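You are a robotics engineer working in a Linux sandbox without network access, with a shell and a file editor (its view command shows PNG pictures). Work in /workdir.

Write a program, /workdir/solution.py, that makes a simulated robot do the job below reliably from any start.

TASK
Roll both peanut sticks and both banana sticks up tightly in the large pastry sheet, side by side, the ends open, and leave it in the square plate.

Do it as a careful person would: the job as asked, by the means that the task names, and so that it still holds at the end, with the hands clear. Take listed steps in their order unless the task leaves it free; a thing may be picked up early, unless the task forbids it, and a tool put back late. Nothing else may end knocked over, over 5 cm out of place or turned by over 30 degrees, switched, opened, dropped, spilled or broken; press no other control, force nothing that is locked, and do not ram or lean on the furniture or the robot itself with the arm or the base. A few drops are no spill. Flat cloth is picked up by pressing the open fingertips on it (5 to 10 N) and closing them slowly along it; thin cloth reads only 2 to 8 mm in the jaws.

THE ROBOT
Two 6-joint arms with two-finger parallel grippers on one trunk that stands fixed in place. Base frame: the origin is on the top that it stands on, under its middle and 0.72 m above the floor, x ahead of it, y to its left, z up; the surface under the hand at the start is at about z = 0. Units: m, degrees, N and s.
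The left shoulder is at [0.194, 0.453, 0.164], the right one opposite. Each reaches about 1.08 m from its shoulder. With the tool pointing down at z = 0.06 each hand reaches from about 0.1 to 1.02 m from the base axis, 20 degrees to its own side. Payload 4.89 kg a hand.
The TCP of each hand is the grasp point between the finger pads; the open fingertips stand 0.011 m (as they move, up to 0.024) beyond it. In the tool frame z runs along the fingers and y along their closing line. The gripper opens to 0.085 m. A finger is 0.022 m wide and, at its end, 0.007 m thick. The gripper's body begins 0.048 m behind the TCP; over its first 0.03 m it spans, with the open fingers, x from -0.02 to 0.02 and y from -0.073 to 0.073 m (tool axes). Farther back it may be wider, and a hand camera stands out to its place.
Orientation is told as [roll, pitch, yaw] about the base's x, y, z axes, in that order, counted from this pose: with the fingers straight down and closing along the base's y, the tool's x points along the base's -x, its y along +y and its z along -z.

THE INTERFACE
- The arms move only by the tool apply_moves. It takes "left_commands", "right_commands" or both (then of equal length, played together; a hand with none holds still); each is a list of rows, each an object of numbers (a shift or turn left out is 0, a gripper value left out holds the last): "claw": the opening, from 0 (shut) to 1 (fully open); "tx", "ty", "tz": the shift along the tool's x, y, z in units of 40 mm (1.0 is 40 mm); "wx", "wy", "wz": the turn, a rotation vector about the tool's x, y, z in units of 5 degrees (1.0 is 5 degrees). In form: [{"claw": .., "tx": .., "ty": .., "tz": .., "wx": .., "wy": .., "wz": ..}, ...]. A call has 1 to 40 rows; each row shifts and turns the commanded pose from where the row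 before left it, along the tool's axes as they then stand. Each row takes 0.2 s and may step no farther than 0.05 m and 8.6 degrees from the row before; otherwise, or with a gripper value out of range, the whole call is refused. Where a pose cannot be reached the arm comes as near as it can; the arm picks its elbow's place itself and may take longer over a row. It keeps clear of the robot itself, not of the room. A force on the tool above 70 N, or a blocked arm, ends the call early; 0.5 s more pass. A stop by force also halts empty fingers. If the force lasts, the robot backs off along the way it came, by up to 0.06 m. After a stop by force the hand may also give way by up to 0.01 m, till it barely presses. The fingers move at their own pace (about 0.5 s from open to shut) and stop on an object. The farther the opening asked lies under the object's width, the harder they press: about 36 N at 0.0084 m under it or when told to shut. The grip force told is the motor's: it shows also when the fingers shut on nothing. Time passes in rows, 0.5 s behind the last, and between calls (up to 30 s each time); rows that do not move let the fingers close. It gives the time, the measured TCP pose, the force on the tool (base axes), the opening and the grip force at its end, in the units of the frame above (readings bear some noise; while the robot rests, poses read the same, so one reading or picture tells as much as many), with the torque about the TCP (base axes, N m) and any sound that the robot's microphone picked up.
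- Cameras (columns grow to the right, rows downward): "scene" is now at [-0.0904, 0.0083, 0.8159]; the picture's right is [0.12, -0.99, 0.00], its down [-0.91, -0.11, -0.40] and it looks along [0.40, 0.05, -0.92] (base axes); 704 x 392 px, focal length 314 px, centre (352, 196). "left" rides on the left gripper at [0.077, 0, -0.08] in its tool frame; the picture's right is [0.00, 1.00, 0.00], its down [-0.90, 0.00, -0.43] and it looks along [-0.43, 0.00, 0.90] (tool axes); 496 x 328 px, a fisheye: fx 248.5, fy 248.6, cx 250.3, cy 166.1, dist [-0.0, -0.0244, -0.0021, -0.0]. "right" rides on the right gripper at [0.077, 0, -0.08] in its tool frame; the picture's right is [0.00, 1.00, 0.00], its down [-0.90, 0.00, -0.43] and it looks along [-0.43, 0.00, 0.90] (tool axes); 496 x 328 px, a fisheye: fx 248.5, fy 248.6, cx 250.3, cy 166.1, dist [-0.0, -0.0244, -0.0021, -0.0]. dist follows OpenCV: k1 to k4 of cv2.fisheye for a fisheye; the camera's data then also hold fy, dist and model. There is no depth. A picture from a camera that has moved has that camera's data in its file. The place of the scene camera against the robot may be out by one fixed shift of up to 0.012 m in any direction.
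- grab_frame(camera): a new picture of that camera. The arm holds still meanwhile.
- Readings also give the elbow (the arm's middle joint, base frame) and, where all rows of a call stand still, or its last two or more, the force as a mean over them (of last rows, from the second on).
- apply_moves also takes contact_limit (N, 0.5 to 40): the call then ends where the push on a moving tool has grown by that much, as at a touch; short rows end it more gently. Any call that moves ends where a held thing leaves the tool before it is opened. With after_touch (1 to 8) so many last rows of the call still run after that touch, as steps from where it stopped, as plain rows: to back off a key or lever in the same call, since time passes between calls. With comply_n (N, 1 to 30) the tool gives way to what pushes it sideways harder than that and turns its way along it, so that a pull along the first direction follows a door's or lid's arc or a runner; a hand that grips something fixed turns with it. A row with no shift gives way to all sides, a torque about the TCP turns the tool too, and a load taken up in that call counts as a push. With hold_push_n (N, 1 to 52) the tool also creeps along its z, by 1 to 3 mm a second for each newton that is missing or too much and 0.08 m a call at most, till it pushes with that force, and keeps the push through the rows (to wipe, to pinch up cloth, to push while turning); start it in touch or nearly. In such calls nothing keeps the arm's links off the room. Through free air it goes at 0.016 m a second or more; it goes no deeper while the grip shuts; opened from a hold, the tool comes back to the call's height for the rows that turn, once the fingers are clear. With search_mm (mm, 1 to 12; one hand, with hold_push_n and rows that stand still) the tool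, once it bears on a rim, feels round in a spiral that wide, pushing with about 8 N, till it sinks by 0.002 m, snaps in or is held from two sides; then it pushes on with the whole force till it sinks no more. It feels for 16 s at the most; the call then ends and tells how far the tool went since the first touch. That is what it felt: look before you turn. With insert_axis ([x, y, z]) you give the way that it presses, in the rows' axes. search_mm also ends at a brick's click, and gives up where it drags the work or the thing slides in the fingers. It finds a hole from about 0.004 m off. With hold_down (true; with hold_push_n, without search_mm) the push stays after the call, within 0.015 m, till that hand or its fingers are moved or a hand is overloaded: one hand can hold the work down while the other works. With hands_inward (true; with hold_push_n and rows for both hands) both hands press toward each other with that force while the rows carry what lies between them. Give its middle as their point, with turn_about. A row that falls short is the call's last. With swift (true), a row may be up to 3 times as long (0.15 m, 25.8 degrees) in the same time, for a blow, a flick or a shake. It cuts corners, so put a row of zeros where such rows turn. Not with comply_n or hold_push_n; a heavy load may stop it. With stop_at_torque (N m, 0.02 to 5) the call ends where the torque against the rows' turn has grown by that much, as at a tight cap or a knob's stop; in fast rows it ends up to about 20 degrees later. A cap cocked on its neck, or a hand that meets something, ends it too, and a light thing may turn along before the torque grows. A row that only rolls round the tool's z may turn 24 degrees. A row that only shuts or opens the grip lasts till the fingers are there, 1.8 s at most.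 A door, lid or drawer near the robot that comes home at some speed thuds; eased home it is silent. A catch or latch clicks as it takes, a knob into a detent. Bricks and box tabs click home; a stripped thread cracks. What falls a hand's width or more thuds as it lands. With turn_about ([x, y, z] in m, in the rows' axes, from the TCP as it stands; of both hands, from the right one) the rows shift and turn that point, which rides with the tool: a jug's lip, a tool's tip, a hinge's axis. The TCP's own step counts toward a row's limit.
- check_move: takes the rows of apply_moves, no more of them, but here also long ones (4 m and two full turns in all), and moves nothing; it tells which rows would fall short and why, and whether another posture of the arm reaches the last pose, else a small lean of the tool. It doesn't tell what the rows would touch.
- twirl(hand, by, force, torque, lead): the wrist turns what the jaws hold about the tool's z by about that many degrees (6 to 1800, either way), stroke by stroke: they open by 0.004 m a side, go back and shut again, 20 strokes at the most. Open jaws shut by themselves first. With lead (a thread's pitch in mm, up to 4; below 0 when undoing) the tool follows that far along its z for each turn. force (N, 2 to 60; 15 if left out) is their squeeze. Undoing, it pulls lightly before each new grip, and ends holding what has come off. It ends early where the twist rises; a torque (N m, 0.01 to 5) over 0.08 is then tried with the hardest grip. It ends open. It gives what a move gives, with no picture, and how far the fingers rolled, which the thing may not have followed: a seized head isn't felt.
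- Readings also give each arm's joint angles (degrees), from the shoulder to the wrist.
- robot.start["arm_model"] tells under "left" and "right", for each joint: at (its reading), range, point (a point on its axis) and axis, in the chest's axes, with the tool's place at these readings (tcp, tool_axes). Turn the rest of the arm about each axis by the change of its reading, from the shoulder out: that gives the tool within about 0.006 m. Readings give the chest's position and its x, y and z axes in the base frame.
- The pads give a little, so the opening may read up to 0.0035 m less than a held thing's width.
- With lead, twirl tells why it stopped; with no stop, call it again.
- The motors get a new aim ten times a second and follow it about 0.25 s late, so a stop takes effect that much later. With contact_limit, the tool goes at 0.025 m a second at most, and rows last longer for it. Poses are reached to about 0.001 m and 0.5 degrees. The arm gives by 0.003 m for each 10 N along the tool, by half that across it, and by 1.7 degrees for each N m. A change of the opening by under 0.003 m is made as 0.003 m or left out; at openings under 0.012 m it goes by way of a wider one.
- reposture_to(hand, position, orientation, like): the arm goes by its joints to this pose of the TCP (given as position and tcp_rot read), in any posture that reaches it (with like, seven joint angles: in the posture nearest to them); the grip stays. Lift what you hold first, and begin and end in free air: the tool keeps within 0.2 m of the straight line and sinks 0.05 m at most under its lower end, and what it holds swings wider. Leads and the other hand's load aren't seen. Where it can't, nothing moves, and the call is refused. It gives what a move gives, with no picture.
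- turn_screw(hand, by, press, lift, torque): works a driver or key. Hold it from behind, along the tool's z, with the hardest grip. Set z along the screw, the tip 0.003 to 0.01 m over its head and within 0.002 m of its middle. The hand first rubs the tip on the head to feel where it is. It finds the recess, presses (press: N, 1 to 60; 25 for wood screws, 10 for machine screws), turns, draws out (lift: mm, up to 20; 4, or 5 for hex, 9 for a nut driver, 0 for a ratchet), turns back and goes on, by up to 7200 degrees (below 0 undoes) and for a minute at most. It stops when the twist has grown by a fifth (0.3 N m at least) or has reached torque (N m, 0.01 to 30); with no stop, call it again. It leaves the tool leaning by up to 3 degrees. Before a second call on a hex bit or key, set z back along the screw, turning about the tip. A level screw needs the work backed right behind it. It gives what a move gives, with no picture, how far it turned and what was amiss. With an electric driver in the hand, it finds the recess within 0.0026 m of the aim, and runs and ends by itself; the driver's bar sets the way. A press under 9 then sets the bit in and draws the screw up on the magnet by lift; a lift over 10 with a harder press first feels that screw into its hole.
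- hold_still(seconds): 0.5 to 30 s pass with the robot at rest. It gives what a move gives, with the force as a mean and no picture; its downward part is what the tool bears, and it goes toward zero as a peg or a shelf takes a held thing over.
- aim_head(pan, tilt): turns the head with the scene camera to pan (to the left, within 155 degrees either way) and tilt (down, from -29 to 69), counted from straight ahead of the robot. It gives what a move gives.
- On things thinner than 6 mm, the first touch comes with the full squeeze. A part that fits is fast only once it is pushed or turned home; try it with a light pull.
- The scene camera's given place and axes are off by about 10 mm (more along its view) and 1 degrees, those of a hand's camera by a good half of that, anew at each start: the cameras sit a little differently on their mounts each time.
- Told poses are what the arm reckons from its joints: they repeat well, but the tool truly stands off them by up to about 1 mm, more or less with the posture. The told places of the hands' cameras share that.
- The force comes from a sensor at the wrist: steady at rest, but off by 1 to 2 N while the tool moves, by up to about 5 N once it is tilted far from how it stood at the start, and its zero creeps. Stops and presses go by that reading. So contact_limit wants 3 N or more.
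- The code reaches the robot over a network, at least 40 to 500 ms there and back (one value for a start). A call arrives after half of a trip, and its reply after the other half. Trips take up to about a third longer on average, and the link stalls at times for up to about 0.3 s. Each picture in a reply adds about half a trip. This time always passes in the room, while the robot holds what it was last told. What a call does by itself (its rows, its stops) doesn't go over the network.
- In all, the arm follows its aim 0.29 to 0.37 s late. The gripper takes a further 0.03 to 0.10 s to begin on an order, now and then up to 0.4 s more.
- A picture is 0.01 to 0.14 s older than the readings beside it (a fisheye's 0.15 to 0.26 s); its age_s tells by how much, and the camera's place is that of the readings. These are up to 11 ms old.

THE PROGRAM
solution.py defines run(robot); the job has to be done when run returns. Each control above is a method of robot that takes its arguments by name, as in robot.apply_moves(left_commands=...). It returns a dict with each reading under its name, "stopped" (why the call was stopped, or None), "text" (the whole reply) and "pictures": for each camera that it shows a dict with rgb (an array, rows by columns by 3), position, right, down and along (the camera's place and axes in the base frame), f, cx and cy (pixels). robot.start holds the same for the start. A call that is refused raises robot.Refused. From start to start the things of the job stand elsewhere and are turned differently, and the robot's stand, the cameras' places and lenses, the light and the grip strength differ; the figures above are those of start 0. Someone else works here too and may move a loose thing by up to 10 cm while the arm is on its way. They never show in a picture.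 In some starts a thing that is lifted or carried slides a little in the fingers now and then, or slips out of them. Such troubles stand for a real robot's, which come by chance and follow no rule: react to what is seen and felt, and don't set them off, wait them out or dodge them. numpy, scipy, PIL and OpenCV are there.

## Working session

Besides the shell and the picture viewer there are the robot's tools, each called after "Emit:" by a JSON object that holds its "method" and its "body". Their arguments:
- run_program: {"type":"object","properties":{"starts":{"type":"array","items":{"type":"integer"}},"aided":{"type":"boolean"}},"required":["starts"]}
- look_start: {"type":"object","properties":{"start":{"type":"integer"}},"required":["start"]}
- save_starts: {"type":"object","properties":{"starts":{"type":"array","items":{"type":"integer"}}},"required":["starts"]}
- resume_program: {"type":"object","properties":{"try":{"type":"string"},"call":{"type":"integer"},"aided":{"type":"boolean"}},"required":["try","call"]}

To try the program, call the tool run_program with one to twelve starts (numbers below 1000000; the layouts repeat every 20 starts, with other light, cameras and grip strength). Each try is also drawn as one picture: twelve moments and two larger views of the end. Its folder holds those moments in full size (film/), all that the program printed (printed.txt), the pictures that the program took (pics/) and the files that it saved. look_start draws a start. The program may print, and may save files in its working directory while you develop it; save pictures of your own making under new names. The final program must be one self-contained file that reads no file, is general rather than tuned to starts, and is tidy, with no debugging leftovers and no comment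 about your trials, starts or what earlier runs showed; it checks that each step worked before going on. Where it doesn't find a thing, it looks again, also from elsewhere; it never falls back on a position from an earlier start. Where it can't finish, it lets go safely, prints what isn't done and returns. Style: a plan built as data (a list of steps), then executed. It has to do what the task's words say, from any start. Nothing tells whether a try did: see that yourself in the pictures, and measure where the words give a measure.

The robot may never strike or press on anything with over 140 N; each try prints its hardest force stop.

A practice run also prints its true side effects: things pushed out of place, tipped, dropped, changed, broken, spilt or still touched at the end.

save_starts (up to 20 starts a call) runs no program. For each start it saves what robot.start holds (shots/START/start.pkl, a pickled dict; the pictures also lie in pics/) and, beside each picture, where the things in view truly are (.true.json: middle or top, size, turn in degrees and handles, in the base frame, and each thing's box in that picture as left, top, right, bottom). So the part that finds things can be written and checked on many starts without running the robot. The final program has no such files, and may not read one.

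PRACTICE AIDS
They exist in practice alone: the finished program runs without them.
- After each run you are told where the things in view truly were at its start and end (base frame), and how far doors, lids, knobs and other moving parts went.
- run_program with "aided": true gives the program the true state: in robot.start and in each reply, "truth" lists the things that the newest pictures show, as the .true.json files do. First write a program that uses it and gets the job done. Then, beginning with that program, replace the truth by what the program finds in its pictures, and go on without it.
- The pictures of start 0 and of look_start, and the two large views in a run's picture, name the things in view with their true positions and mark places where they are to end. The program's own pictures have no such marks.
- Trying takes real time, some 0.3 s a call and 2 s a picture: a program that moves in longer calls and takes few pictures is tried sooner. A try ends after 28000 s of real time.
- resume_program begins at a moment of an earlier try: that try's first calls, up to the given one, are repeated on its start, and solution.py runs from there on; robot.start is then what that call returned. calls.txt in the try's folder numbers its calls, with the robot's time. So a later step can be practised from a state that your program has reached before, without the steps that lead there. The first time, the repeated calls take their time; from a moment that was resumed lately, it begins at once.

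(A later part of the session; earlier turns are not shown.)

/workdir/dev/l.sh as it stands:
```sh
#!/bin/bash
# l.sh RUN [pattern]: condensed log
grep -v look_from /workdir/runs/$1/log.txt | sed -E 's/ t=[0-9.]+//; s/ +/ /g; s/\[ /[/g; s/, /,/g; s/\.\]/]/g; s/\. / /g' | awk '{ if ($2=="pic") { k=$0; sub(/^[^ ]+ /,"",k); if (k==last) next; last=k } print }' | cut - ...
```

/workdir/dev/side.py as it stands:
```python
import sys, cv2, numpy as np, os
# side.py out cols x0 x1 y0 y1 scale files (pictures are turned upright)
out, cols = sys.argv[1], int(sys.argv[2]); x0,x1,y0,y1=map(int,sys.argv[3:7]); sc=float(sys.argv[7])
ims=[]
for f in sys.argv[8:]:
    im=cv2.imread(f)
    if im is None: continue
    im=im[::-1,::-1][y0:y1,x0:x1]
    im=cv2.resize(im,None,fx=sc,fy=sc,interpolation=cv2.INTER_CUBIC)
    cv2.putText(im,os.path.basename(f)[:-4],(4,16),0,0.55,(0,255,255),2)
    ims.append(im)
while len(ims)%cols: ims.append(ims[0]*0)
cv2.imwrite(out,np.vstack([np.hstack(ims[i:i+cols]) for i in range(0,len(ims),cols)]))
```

```bash
cd /workdir; python3 dev/side.py /tmp/a.png 3 100 400 20 260 1.6 runs/053_start503/v036_lay_sheet.png runs/053_start503/v043_crimp_lip.png runs/053_start503/v092_wind_inner_flap.png runs/053_start505/v0*_crimp_lip.png $(ls runs/053_start505/v*_wind_inner_flap.png | head -1) $(ls runs/053_start500/v*_wind_inner_flap.png | head -1); cat dev/lip.py; tail -5 runs/053_start503/calls.txt
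```

```text
import glob,pickle,numpy as np,re,sys
for d in sys.argv[1:]:
    L=open(d+'/log.txt').read().split('\n')
    i=next(k for k,l in enumerate(L) if l.startswith('== crimp'))
    def corners(l): return np.array(eval(re.search(r'\[\[.*\]\]',l)[0]),float)
    pre=[l for l in L[:i] if ' pic [[' in l][-1]; seen=[l for l in L[:i] if 'the spread sheet' in l][-1]
    b=re.findall(r'B\(([-\d.]+),([-\d.]+),8 y([-\d.]+) ([\d.]+)x([\d.]+)\)',seen); b,s=[np.array(x,float) for x in b]
    v=np.array([-np.sin(np.radians(b[2])),np.cos(np.radians(b[2]))])
    C=corners(pre); k=np.argsort(C[:,:2]@v)[:2]
    over=-(C[k,:2]-b[:2])@v-100
    u=np.array([np.cos(np.radians(s[2])),np.sin(np.radians(s[2]))]); e=s[:2]-u*s[3]/2
    err=(C[k,:2].mean(0)-e)@u
    sc=[l for l in L[i:] if 'scoop l14' in l][0]
    post=[l for l in L[i:] if ' pic [[' in l][0]
    j=next(k for k,l in enumerate(L) if l.startswith('== wind the inner')); late=[l for l in L[j:] if ' pic [[' in l][0]
    pl=[l for l in L[j:] if 'pinch_lip' in l][0]
    print(d[5:], 'over',over.round(0),'z',C[k,2],'len',s[3],'true-seen %.1f'%err, re.search(r'w=\S+ g=\S+',sc)[0],'lip',corners(post)[k,2],'late',corners(late)[k,2],re.search(r'w=\S+',pl)[0])
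169 241.6 s apply_moves
170 241.7 s check_move
171 242.8 s apply_moves
172 245.1 s apply_moves
173 247.4 s apply_moves
```

View /tmp/a.png

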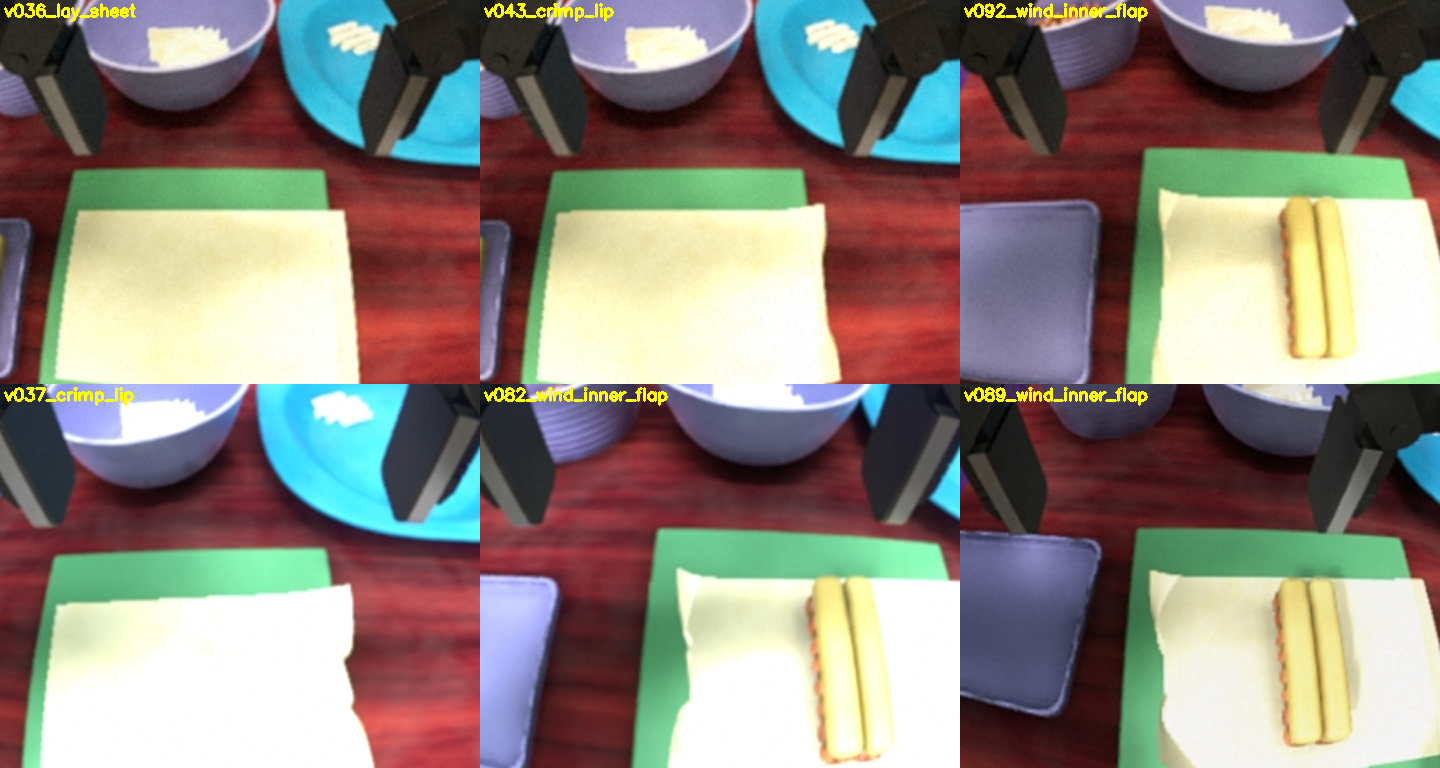

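```bash
cd /workdir; dev/l.sh 053_start514 230 | awk '/== wind the outer/,0' | head -60; echo; dev/l.sh 053_start511 230 | awk '/== tighten/,0' | head -50
```

```text
== wind the outer flap round them call 99
 seen the sheet's end 104.92
[103] scoop l6 p=[204.2 -148.7 35 ] r=[20.0,-0.1,0.8] F=[0.3,0.2,0.2] w=22.4 g=0.1 
[104] scoop l14 p=[204.9 -147.6 36.1] r=[34.9,-0.1,0.8] F=[0.3,0.7,0.2] w=1.0 g=44.8 
[105] check<wind left hand would fall short: row 12,13 (row 12: the arm would meet the robot's body; short by 0.003 m and 2.0 degrees; no clear po
[106] check<wind left hand would fall short: row 12 (row 12: the arm would meet the robot's body; short by 0.007 m and 5.0 degrees; no clear postur
[108] wind l15 p=[202.2 4.8 63.4] r=[-44.9,-0.1,0.7] F=[0.5,-1.9,0.5] w=1.0 g=45.0 
[109] wind l10 p=[202.4 -2.1 100.2] r=[0.0,-0.2,0.7] F=[0.4,-0.2,0.0] w=14.0 g=0.0 
 seen the pastry [22.17 26.72 0.00]
== close the roll on both sides call 112
 seen the pastry [22.17 26.73 0.00]
== tighten the roll call 115
[117] clasp_roll l4 p=[162.8 -44.2 68.1] r=[-0.1,-0.3,0.6] F=[0.2,0.1,0.3] w=56.0 g=0.0 
[118] descend l8 p=[162.8 -44.1 32.1] r=[-0.1,-0.2,0.6] F=[0.4,0.1,0.6] w=56.0 g=0.0 
[119] clasp_roll l5 p=[163.4 -41.3 34.7] r=[-0.1,-0.1,0.6] F=[-0.1,-0.5,-0.1] w=35.7 g=0.5 
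[120] release_roll l6 p=[162.8 -38.9 79.1] r=[-0.1,-0.1,0.6] F=[0.0,-0.1,-0.2] w=60.5 g=0.0 
[122] clasp_roll l4 p=[242.8 -43 67.5] r=[0.0,0.0,0.6] F=[0.2,-0.1,0.1] w=56.3 g=0.0 
[123] descend l8 p=[242.9 -43.3 32.2] r=[0.0,-0.1,0.6] F=[0.3,-0.1,0.6] w=56.3 g=0.0 
[124] clasp_roll l5 p=[243.1 -40.4 34.2] r=[0.0,-0.1,0.6] F=[0.0,-0.2,-0.5] w=35.3 g=1.8 
[125] release_roll l6 p=[242.7 -37.4 78.3] r=[-0.1,-0.1,0.6] F=[0.6,-0.2,-0.2] w=60.5 g=0.1 
== find room in the plate call 125
 seen the plate [B(426.7,-251.1,4 y2.4 269.8x269.8) <2342>]
 landing B(423.9,-253.9,4 y-46.1 0.0x0.0)
== put the roll in the plate call 128
 seen a closed roll B(205.1,-40.1,38 y0.0 128.0x44.0)
[132] clasp_roll l3 p=[203.3 -42.9 68.8] r=[0.1,0.1,0.5] F=[0.2,-0.1,0.4] w=53.2 g=0.0 
[133] descend l8 p=[202.9 -43.2 32.6] r=[0.1,0.1,0.5] F=[0.0,-0.1,0.6] w=53.2 g=0.1 
[134] clasp_roll l4 p=[203.4 -42.3 34.5] r=[0.1,0.1,0.5] F=[0.4,0.0,0.0] w=38.1 g=0.4 
[135] squeeze l3 p=[203 -40.4 35.2] r=[-0.2,-0.1,0.5] F=[0.3,0.0,-0.6] w=34.7 g=4.9 
[136] go l13 p=[423.1 -253.3 85.1] r=[-0.2,-0.3,-46.2] F=[0.3,0.2,0.0] w=33.6 g=0.0 
!! Could not put the roll in the plate: the roll slipped from the fingers.
[137] let_go l4 p=[423 -252.9 109.1] r=[-0.2,-0.3,-46.2] F=[0.1,-0.1,-0.4] w=41.6 g=0.2 
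!! Could not put the roll in the plate: a closed roll is not to be seen.
[153] let_go l4 p=[417.8 -264.8 254.1] r=[0.0,0.1,-116.1] F=[0.6,0.0,0.1] w=85.1 g=0.1 
!! Could not put the roll in the plate: a closed roll is not to be seen.
[169] let_go l4 p=[417.3 -264.3 253.8] r=[-0.1,0.3,-115.9] F=[0.6,0.2,0.0] w=85.1 g=0.1 
!! Could not put the roll in the plate: a closed roll is not to be seen.
[185] let_go l4 p=[417.8 -264.4 254.5] r=[0.1,0.0,-116.2] F=[0.7,0.0,0.0] w=85.1 g=0.0 
!! Could not put the roll in the plate: a closed roll is not to be seen.
[201] let_go l4 p=[417.8 -264.1 254.2] r=[-0.1,0.2,-116.2] F=[0.6,0.0,-0.4] w=85.1 g=0.2 
!! Not done: put the roll in the plate; leave the roll tightly closed.

== tighten the roll call 105
[107] clasp_roll l4 p=[203.8 44.4 67.8] r=[-0.2,-0.2,-1.4] F=[-0.1,0.4,0.2] w=56.2 g=0.2 
[108] descend l8 p=[203.7 44.5 31.9] r=[-0.2,-0.2,-1.4] F=[-0.5,0.0,0.4] w=56.2 g=0.0 
[109] clasp_roll l5 p=[203.3 47.4 34.7] r=[-0.2,-0.2,-1.4] F=[-0.3,-0.1,0.0] w=37.1 g=0.0 
[110] release_roll l6 p=[203.2 50.1 78.6] r=[-0.3,-0.2,-1.4] F=[-0.1,0.5,-0.1] w=60.5 g=0.1 
[112] clasp_roll l4 p=[283 43 67.7] r=[-0.2,-0.1,-1.4] F=[-0.2,0.3,0.2] w=56.5 g=0.0 
[113] descend l8 p=[283.4 42.7 31.9] r=[-0.2,-0.2,-1.4] F=[-0.3,-0.1,0.2] w=56.5 g=0.0 
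[114] clasp_roll l5 p=[284 45.7 35.2] r=[-0.2,-0.2,-1.4] F=[-0.9,0.2,0.8] w=36.4 g=1.3 
[115] release_roll l6 p=[283.4 47.8 79 ] r=[-0.3,-0.2,-1.4] F=[-0.4,0.1,-0.6] w=60.1 g=0.1 
== find room in the plate call 115
 seen the plate [B(476.6,-150.7,4 y2.5 269.5x269.5) <2349>]
 landing B(473.8,-153.4,4 y-46.0 0.0x0.0)
== put the roll in the plate call 118
 seen a closed roll B(245.8,49.8,38 y177.5 128.6x43.7)
[122] clasp_roll l3 p=[243.4 44.6 68.2] r=[0.3,-0.2,-1.4] F=[-0.5,0.5,0.4] w=53.3 g=0.0 
[123] descend l8 p=[243.5 44.8 32.5] r=[0.3,-0.2,-1.4] F=[-0.3,0.2,0.5] w=53.3 g=0.0 
[124] clasp_roll l4 p=[243.9 45.8 34.9] r=[0.3,-0.2,-1.4] F=[-0.4,0.6,-0.1] w=38.5 g=0.4 
[125] squeeze l3 p=[243.9 45.9 34.7] r=[0.3,-0.2,-1.4] F=[-0.1,0.6,0.3] w=32.8 g=1.7 
[126] squeeze l2 p=[243.2 46.6 35.7] r=[-0.1,0.0,-1.4] F=[-0.3,0.4,-0.4] w=37.4 g=0.6 
[127] squeeze l3 p=[243.2 46.6 35.7] r=[-0.2,0.0,-1.4] F=[-0.4,-0.2,-0.1] w=31.0 g=0.2 
[128] squeeze l2 p=[243.1 46.6 35.6] r=[-0.2,0.0,-1.4] F=[-0.3,0.2,-0.3] w=36.7 g=0.1 
[129] squeeze l3 p=[243.5 47.1 36.6] r=[-0.2,0.0,-1.4] F=[-0.1,0.3,-0.5] w=29.9 g=0.6 
[130] squeeze l2 p=[242.9 46.2 34.7] r=[-0.2,0.0,-1.4] F=[-0.4,0.0,-0.1] w=35.3 g=0.2 
[131] squeeze l3 p=[242.9 46.5 35.5] r=[-0.2,0.0,-1.4] F=[-0.2,0.4,-0.6] w=33.1 g=16.9 
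[132] squeeze l2 p=[242.9 46.2 34.9] r=[-0.3,0.1,-1.4] F=[-0.6,-0.5,0.5] w=37.4 g=1.0 
[133] squeeze l3 p=[243.1 46.7 36.2] r=[-0.2,0.1,-1.4] F=[-1.3,2.8,6.1] w=34.9 g=14.6 
[134] squeeze l2 p=[243.1 46.4 34.5] r=[-0.2,0.1,-1.4] F=[-0.4,0.2,0.1] w=38.9 g=0.2 
[135] squeeze l3 p=[243 46.2 35 ] r=[-0.3,0.1,-1.4] F=[-0.3,0.6,-0.3] w=34.9 g=4.6 
[136] go l13 p=[473.4 -154.2 83.3] r=[-0.3,-0.1,-46.0] F=[-0.8,1.0,-1.3] w=33.8 g=2.4 
[138] go l4 p=[473.5 -152.9 30.8] r=[0.2,0.1,-46.0] F=[-0.6,0.3,-0.4] w=33.8 g=2.1 
[139] release_roll l7 p=[475 -151.3 78.3] r=[0.2,0.1,-46.0] F=[-0.6,0.5,-0.9] w=60.5 g=0.1 
 seen a closed roll B(478.3,-155.8,34 y132.5 132.4x61.0)
== leave the roll tightly closed call 142
!! Could not leave the roll tightly closed: the roll has come open.
[143] let_go l4 p=[481.8 -161.7 143.7] r=[0.2,0.1,-46.0] F=[-0.4,0.3,-1.1] w=85.3 g=0.1 
 seen a closed roll B(478.5,-156.2,34 y132.3 131.7x61.0)
!! Could not leave the roll tightly closed: the roll has come open.
[147] let_go l4 p=[485.9 -164.2 143.8] r=[0.2,0.1,-47.5] F=[-0.7,0.7,-0.4] w=85.3 g=0.2 
!! Not done: leave the roll tightly closed.
```

```bash
cd /workdir; for r in runs/050* runs/052_* runs/053_*; do echo $(basename $r) $(dev/l.sh $(basename $r) 170 | awk '/== put the roll/,0' | grep -E 'squeeze|go l|clasp_roll l' | sed -E 's/.*\] (squeeze|go|clasp_roll) l.* w=([0-9.]+) g=([0-9.]+).*/\1 \2\/\3/') ; done | cut -c1-220
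```

```text
050_start402 clasp_roll 53.2/0.1 clasp_roll 38.4/0.0 squeeze 34.8/5.8 go 34.8/6.8 go 34.8/6.1
050_start408 clasp_roll 53.3/0.1 clasp_roll 35.5/0.1 squeeze 34.8/5.0 go 34.8/5.4 go 34.8/4.7
050_start416 clasp_roll 53.2/0.0 clasp_roll 38.4/0.2 squeeze 34.8/4.7 go 34.8/4.8 go 34.8/4.9
050_start417 clasp_roll 53.2/0.1 clasp_roll 38.5/0.1 squeeze 34.7/5.4 go 34.7/5.1 go 34.7/5.3
050_start422 clasp_roll 53.0/0.1 clasp_roll 38.4/0.0 squeeze 34.7/5.3 go 34.7/5.3 go 34.7/5.4
050_start435 clasp_roll 53.2/0.1 clasp_roll 37.6/0.2 squeeze 35.2/6.7 go 34.8/6.0 go 34.8/6.1
052_start15 clasp_roll 53.3/0.0 clasp_roll 37.9/0.1 squeeze 34.8/7.1 go 34.8/6.9 go 34.8/7.3
052_start306 clasp_roll 53.2/0.0 clasp_roll 38.4/0.1 squeeze 34.8/4.0 go 34.8/4.6 go 34.8/3.9
052_start312 clasp_roll 53.2/0.0 clasp_roll 37.7/0.0 squeeze 34.9/5.4 go 34.9/4.9 go 34.9/5.0
052_start402 clasp_roll 53.2/0.2 clasp_roll 36.7/0.0 squeeze 34.8/6.2 go 34.8/6.1 go 34.8/6.8
052_start416 clasp_roll 53.2/0.1 clasp_roll 38.4/0.1 squeeze 34.8/4.3 go 34.8/4.1 go 34.8/4.0
052_start417 clasp_roll 53.2/0.1 clasp_roll 38.5/0.0 squeeze 34.7/5.4 go 34.7/5.1 go 34.7/5.3
052_start419 clasp_roll 53.0/0.0 clasp_roll 38.4/0.0 squeeze 34.7/3.8 go 34.7/3.4 go 34.7/3.7
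052_start435 clasp_roll 53.2/0.0 clasp_roll 38.1/0.0 squeeze 34.8/7.5 go 34.8/6.7 go 34.8/6.7
053_start500 clasp_roll 53.3/0.0 clasp_roll 38.4/0.1 squeeze 34.7/5.1 go 34.7/4.8 go 34.7/4.6
053_start501 clasp_roll 53.2/0.1 clasp_roll 38.4/0.0 squeeze 34.8/4.5 go 34.8/4.6 go 34.8/4.5
053_start503
053_start504 clasp_roll 53.2/0.0 clasp_roll 38.4/0.0 squeeze 34.9/3.8 go 34.9/2.8 go 34.9/3.3
053_start505 clasp_roll 53.2/0.0 clasp_roll 37.7/0.1 squeeze 34.9/3.9 go 34.9/3.6 go 34.9/4.2
053_start507 clasp_roll 53.3/0.2 clasp_roll 38.4/0.0 squeeze 34.7/7.8 go 34.7/7.9 go 34.7/7.8
053_start508 clasp_roll 53.2/0.1 clasp_roll 38.4/0.1 squeeze 34.8/6.2 go 34.8/6.1 go 34.8/5.8
053_start509 clasp_roll 53.2/0.0 clasp_roll 38.0/0.2 squeeze 34.8/6.0 go 34.8/6.1 go 34.8/6.3
053_start510 clasp_roll 53.3/0.2 clasp_roll 38.4/0.1 squeeze 34.8/6.1 go 34.8/6.6 go 34.8/6.5
053_start511 clasp_roll 53.3/0.0 clasp_roll 38.5/0.4 squeeze 32.8/1.7 squeeze 37.4/0.6 squeeze 31.0/0.2 squeeze 36.7/0.1 squeeze 29.9/0.6 squeeze 35.3/0.2 squeeze 33.1/16.9 squeeze 37.4/1.0 squeeze 34.9/14.6 squeeze 38.9
053_start513 clasp_roll 53.2/0.1 clasp_roll 38.5/0.0 squeeze 34.7/3.5 go 34.7/3.7 go 34.7/3.8
053_start514 clasp_roll 53.2/0.0 clasp_roll 38.1/0.4 squeeze 34.7/4.9 go 33.6/0.0 [137] let_go l4 p=[423 -252.9 109.1] r=[-0.2,-0.3,-46.2] F=[0.1,-0.1,-0.4] w=41.6 g=0.2 [153] let_go l4 p=[417.8 -264.8 254.1] r=[0.0,0.1,
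```

```bash
cd /workdir; for r in runs/050* runs/052_* runs/053_*; do echo $(basename $r) $(dev/l.sh $(basename $r) 170 | awk '/== tighten/,/== find room/' | grep -E 'clasp_roll l5' | sed -E 's/.*\] (squeeze|go|clasp_roll) l.* w=([0-9.]+) g=([0-9.]+).*/\2\/\3/') $(dev/l.sh $(basename $r) 170 | grep 'closed roll B' | sed -E 's/.* ([0-9.]+x[0-9.]+)\)/\1/') ; done | cut -c1-220; python3 dev/sum.py runs/052_* | cut -c1-220; cat dev/sum.py; cat runs/053_start514/printed.txt | tail -20
```

```text
050_start402 36.4/0.0 35.2/0.4 128.0x42.1 127.6x40.3
050_start408 38.1/0.0 38.5/0.5 126.6x47.0 127.7x42.8
050_start416 38.0/0.0 38.0/0.0 129.3x47.4 128.5x46.3
050_start417 38.5/0.0 38.5/0.2 127.7x44.2 128.7x42.4
050_start422 36.7/0.3 36.0/0.1 127.0x45.0 128.3x41.6
050_start435 38.5/0.1 37.6/0.0 127.9x54.8 125.9x53.7
052_start15 37.7/0.3 36.5/0.1 128.2x43.6 128.7x41.9
052_start306 37.2/0.1 36.4/0.1 128.3x45.7 130.2x43.9
052_start312 37.7/0.2 38.4/0.0 128.0x46.2 128.1x45.4
052_start402 38.4/0.2 34.8/1.9 127.0x44.0 129.0x43.0
052_start416 36.4/0.5 38.0/0.0 128.4x43.9 128.8x41.7
052_start417 38.5/0.0 38.5/0.2 128.1x45.4 129.9x44.0
052_start419 38.4/0.1 38.1/0.1 127.2x47.0 127.1x42.8
052_start435 38.1/0.1 38.5/0.0 128.0x42.7 128.7x43.1
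053_start500 35.3/0.8 38.4/0.1 127.1x43.7 129.6x44.4
053_start501 38.0/0.1 38.4/0.0 129.0x44.8 128.2x43.7
053_start503
053_start504 37.2/0.0 38.4/0.1 128.0x45.0 128.3x43.2
053_start505 38.4/0.2 38.4/0.1 127.4x45.4 129.3x42.5
053_start507 38.4/0.0 38.1/0.0 127.1x43.6 129.0x41.6
053_start508 36.7/0.0 38.1/0.1 129.0x45.0 129.0x46.9
053_start509 36.0/0.0 38.4/0.0 128.0x41.0 128.8x41.1
053_start510 37.2/1.0 38.4/0.2 128.5x46.6 128.7x42.7
053_start511 37.1/0.0 36.4/1.3 128.6x43.7 132.4x61.0 131.7x61.0
053_start513 38.1/0.0 38.5/0.0 128.4x45.6 129.2x44.2
053_start514 35.7/0.5 35.3/1.8 128.0x44.0
## runs/052_start15 slides 0 regrips 4 ['The roll lies in the plate.']
   v107_clos sticks [[-1,8,-8],[-1,-8,-8],[-1,8,8],[-1,-8,8]] corners [[-20,13],[-20,12],[30,7],[30,7]]
   v123_serv sticks [[0,8,-8],[0,-8,-8],[0,8,8],[0,-8,8]] corners [[-17,14],[-17,13],[26,1],[24,-1]]
   v129_serv sticks [[0,8,-8],[-1,-8,-8],[0,8,8],[-2,-9,8]] corners [[-19,13],[-17,12],[26,0],[21,0]]
   v134_serv sticks [[-1,8,-8],[-1,-8,-8],[0,8,8],[-2,-9,8]] corners [[-19,13],[-17,13],[26,1],[22,1]]
## runs/052_start306 slides 0 regrips 4 ['The roll lies in the plate.']
   v120_clos sticks [[-2,8,-8],[-1,-8,-8],[-1,8,8],[0,-9,8]] corners [[-19,12],[-19,11],[28,5],[29,4]]
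   v136_serv sticks [[-3,8,-8],[-2,-9,-8],[-2,9,8],[-1,-8,8]] corners [[-19,13],[-17,11],[27,4],[24,1]]
   v142_serv sticks [[-3,8,-8],[-1,-8,-8],[-2,8,8],[-1,-8,8]] corners [[-21,11],[-17,9],[26,2],[22,2]]
   v147_serv sticks [[-3,9,-8],[-1,-8,-8],[-2,8,8],[-1,-8,8]] corners [[-20,12],[-18,10],[27,3],[24,3]]
## runs/052_start312 slides 0 regrips 4 ['The roll lies in the plate.']
   v103_clos sticks [[-2,8,-8],[-2,-8,-8],[-1,8,8],[0,-8,8]] corners [[-22,10],[-21,12],[30,7],[29,7]]
   v119_serv sticks [[-3,8,-8],[-2,-8,-8],[-1,8,8],[-1,-8,8]] corners [[-21,7],[-23,9],[26,5],[24,4]]
   v125_serv sticks [[-2,8,-8],[-2,-8,-8],[0,8,8],[-1,-8,8]] corners [[-23,5],[-20,9],[28,4],[21,4]]
   v130_serv sticks [[-2,8,-8],[-2,-8,-8],[0,8,8],[-1,-8,8]] corners [[-24,6],[-19,10],[29,4],[21,4]]
## runs/052_start402 slides 0 regrips 4 ['The roll lies in the plate.']
   v109_clos sticks [[0,8,-8],[0,-8,-8],[0,8,8],[0,-9,8]] corners [[-21,12],[-20,8],[27,6],[27,6]]
   v125_serv sticks [[-1,8,-8],[-1,-8,-8],[-1,8,8],[-1,-8,8]] corners [[-20,11],[-20,7],[24,1],[24,4]]
   v131_serv sticks [[-1,8,-9],[-2,-8,-8],[-1,8,8],[-2,-9,8]] corners [[-21,10],[-19,6],[25,1],[24,5]]
   v136_serv sticks [[0,8,-8],[-1,-8,-8],[0,8,8],[-2,-9,8]] corners [[-21,11],[-20,6],[24,1],[24,5]]
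## runs/052_start416 slides 0 regrips 4 ['The roll lies in the plate.']
   v108_clos sticks [[1,8,-8],[2,-8,-8],[0,9,8],[2,-8,8]] corners [[-19,13],[-18,12],[25,7],[29,5]]
   v124_serv sticks [[1,8,-8],[0,-8,-8],[0,8,8],[1,-8,8]] corners [[-10,16],[-8,16],[26,3],[24,-3]]
   v130_serv sticks [[0,8,-9],[0,-8,-9],[0,9,10],[0,-8,7]] corners [[-8,15],[-8,15],[27,3],[23,-1]]
   v135_serv sticks [[2,8,-8],[1,-9,-8],[0,8,8],[0,-8,8]] corners [[-10,16],[-9,16],[26,3],[25,-1]]
## runs/052_start417 slides 0 regrips 4 ['The roll lies in the plate.']
   v109_clos sticks [[0,9,-8],[-1,-9,-8],[0,9,8],[0,-8,8]] corners [[-17,14],[-20,12],[28,5],[31,6]]
   v125_serv sticks [[1,9,-8],[0,-9,-8],[1,9,8],[1,-8,8]] corners [[-17,14],[-19,13],[25,2],[26,1]]
   v131_serv sticks [[1,8,-8],[0,-8,-8],[1,8,8],[0,-8,8]] corners [[-19,14],[-16,13],[27,0],[23,0]]
   v136_serv sticks [[1,9,-8],[0,-8,-8],[2,8,8],[1,-9,8]] corners [[-19,14],[-18,13],[27,3],[25,2]]
## runs/052_start419 slides 0 regrips 6 ['The roll lies in the plate.']
   v111_clos sticks [[-1,8,-8],[-1,-8,-8],[-2,8,8],[-2,-8,8]] corners [[-19,11],[-18,13],[33,4],[31,6]]
   v127_serv sticks [[0,8,-8],[-1,-8,-8],[-1,8,8],[-1,-8,8]] corners [[-19,12],[-18,13],[24,-3],[23,-2]]
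   v133_serv sticks [[-1,8,-8],[-2,-8,-8],[-2,8,8],[-3,-9,8]] corners [[-19,12],[-16,12],[27,-4],[22,0]]
   v138_serv sticks [[0,8,-8],[-2,-8,-8],[-2,8,8],[-3,-9,8]] corners [[-19,12],[-16,12],[24,-4],[22,0]]
## runs/052_start435 slides 0 regrips 4 ['The roll lies in the plate.']
   v101_clos sticks [[-1,8,-8],[-1,-8,-8],[-1,8,8],[0,-8,8]] corners [[-20,13],[-18,13],[29,6],[30,6]]
   v117_serv sticks [[-3,9,-8],[-3,-8,-8],[-3,9,8],[-2,-9,8]] corners [[-7,16],[-11,15],[25,-1],[25,-2]]
   v123_serv sticks [[-3,8,-8],[-3,-8,-8],[-2,8,9],[-1,-8,8]] corners [[-8,15],[-8,17],[24,-2],[23,-3]]
   v128_serv sticks [[-3,8,-8],[-3,-8,-8],[-3,8,8],[-1,-8,8]] corners [[-8,16],[-9,16],[25,0],[25,-3]]
# sum.py RUN...: per run, the state of the roll at each look after the outer flap, from the truth
import sys, re, glob, pickle, numpy as np
np.set_printoptions(suppress=True, precision=0, linewidth=200)
for d in sys.argv[1:]:
    L = open(d + '/log.txt').read().split('\n')
    slides = sum('slide_sheet' in l for l in L) // 3
    print('##', d, 'slides', slides, 'regrips', sum(' squeeze ' in l for l in L), [l[3:90] for l in L if l.startswith('!!') or 'stopped' in l][:6])
    fs = sorted(glob.glob(d + '/v*.pkl'))
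    fs = [f for f in fs if 'close_roll' in f or 'outer' in f][-1:] + [f for f in fs if 'serve' in f]
    for f in fs:
        T = pickle.load(open(f, 'rb'))[3]
        if not T: continue
        T = T.get('things') if isinstance(T, dict) else T
        S = [t for t in T if t['name'].endswith('stick')]; sh = [t for t in T if t['name'].endswith('sheet')]
        if not sh or not S: continue
        C = np.array(sh[0]['own_corners']) * 1000; m = np.array(sh[0]['centre']) * 1000
        y = np.radians(S[0]['yaw']); u = np.array([np.cos(y), np.sin(y), 0]); u *= np.sign(u[0]); v = np.array([-u[1], u[0], 0])
        P = np.array([t['centre'] for t in S]) * 1000; o = P.mean(0); o = o + u * ((C.mean(0) - o) @ u)
        if len(S) == 4: loc = lambda p: np.round([(p - o) @ u, (p - o) @ v, p[2] - o[2]]).astype(int).tolist()
        else: loc = lambda p: np.round([(p - o) @ u, (p - o) @ v, p[2]]).astype(int).tolist()
        print('  ', f.split('/')[-1][:9], 'sticks', str([loc(p) for p in P]).replace(' ', ''), 'corners', str([loc(p)[1:] for p in C]).replace(' ', ''))
Could not put the roll in the plate: the roll slipped from the fingers.
Could not put the roll in the plate: a closed roll is not to be seen.
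Could not put the roll in the plate: a closed roll is not to be seen.
Could not put the roll in the plate: a closed roll is not to be seen.
Could not put the roll in the plate: a closed roll is not to be seen.
Not done: put the roll in the plate; leave the roll tightly closed.
```

```bash
cd /workdir; ls runs/053_start514/film runs/053_start514/pics | head -40; ls runs/053_start514/v*serve.png; dev/l.sh 054_start511 260 | head -50
```

```text
runs/053_start514/film:
00_0s.png
01_22s.png
02_41s.png
03_59s.png
04_77s.png
05_97s.png
06_129s.png
07_154s.png
08_185s.png
09_219s.png
10_257s.png
11_289s.png

runs/053_start514/pics:
000_left.json
000_left.png
000_right.json
000_right.png
000_scene.json
000_scene.png
008_left.json
008_left.png
011_left.json
011_left.png
015_left.json
015_left.png
018_left.json
018_left.png
022_left.json
022_left.png
025_left.json
025_left.png
028_left.json
028_left.png
036_left.json
036_left.png
044_left.json
044_left.png
053_left.json
runs/053_start514/v131_serve.png
runs/053_start514/v140_serve.png
runs/053_start514/v143_serve.png
runs/053_start514/v146_serve.png
runs/053_start514/v149_serve.png
runs/053_start514/v152_serve.png
runs/053_start514/v156_serve.png
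runs/053_start514/v159_serve.png
runs/053_start514/v162_serve.png
runs/053_start514/v165_serve.png
runs/053_start514/v168_serve.png
runs/053_start514/v172_serve.png
runs/053_start514/v175_serve.png
runs/053_start514/v178_serve.png
runs/053_start514/v181_serve.png
runs/053_start514/v184_serve.png
runs/053_start514/v188_serve.png
runs/053_start514/v191_serve.png
runs/053_start514/v194_serve.png
runs/053_start514/v197_serve.png
runs/053_start514/v200_serve.png
== probe call 105
[108] pic [[302,25,37],[181,30,38],[182,77,33],[306,73,33]] p[242 55 17]y-1 p[240 38 17]y-1 b[243 55 34]y-1/45 b[242 38 33]y-1
 seen the pastry [21.45 27.44 0.00]
[110] move l4 p=[203.1 44.3 67.7] r=[0.1,0.3,-1.4] F=[0.2,-0.1,0.0] w=56.2 g=0.1 
[111] move l8 p=[203.7 44.2 31.6] r=[0.0,0.3,-1.4] F=[-0.5,0.2,0.0] w=56.2 g=0.1 
[112] move l5 p=[203.7 46.9 34.5] r=[0.0,0.3,-1.4] F=[-0.4,0.1,-0.1] w=37.1 g=0.0 
[113] pic [[302,26,37],[182,30,38],[182,66,27],[306,73,30]] p[242 55 17]y-1 p[240 38 17]y-1 b[243 55 34]y-1/45 b[242 37 33]y-1
[114] move l6 p=[203.4 49.6 78.5] r=[0.0,0.2,-1.4] F=[-0.5,0.1,-0.5] w=60.5 g=0.1 
[115] pic [[302,26,37],[181,30,37],[182,72,28],[306,73,31]] p[242 55 17]y-1 p[240 38 17]y-1 b[243 55 34]y-1/45 b[242 37 33]y-1
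[117] move l4 p=[283.4 42.8 68 ] r=[0.0,0.3,-1.4] F=[-0.6,0.6,0.2] w=56.5 g=0.2 
[118] move l8 p=[283.6 42.5 31.3] r=[0.0,0.3,-1.4] F=[-0.4,0.2,-0.1] w=56.5 g=0.1 
[119] move l5 p=[283 45.9 34.1] r=[0.0,0.2,-1.4] F=[-0.3,-0.4,0.1] w=36.4 g=1.4 
[120] pic [[301,28,39],[181,32,39],[182,74,26],[305,63,28]] p[241 55 17]y-1 p[241 38 17]y-1 b[243 55 34]y-1/46 b[242 38 33]y-1
[121] move l6 p=[283.8 47.8 78.8] r=[0.1,-0.3,-1.4] F=[-0.2,0.3,-0.8] w=60.1 g=0.1 
[122] pic [[301,26,38],[181,32,39],[182,74,28],[305,67,26]] p[241 55 17]y-1 p[241 38 17]y-1 b[243 55 34]y-1/45 b[242 37 33]y-1
[123] move l3 p=[243.7 45.3 68.7] r=[0.2,-0.3,-1.4] F=[-0.3,-0.1,0.3] w=53.3 g=0.1 
[124] move l8 p=[244 45 32.7] r=[0.2,-0.2,-1.4] F=[-0.1,0.5,0.2] w=53.3 g=0.0 
[125] move l4 p=[244 46.2 35 ] r=[0.2,-0.3,-1.4] F=[-0.2,0.4,-0.2] w=38.2 g=0.1 
[126] pic [[302,26,38],[181,31,38],[181,71,27],[305,67,26]] p[241 55 17]y-1 p[241 39 17]y-1 b[243 55 34]y-1/45 b[242 38 33]y-1
[127] move l3 p=[244 46.3 35.3] r=[0.2,-0.2,-1.4] F=[-0.3,0.4,0.2] w=34.9 g=4.7 
[128] pic [[303,30,42],[182,35,40],[182,73,44],[305,66,41]] p[241 55 19]y-1 p[240 39 19]y-1 b[242 54 45]y-1/84 b[242 39 36]y-1/95
!! The roll lies in the plate.
```

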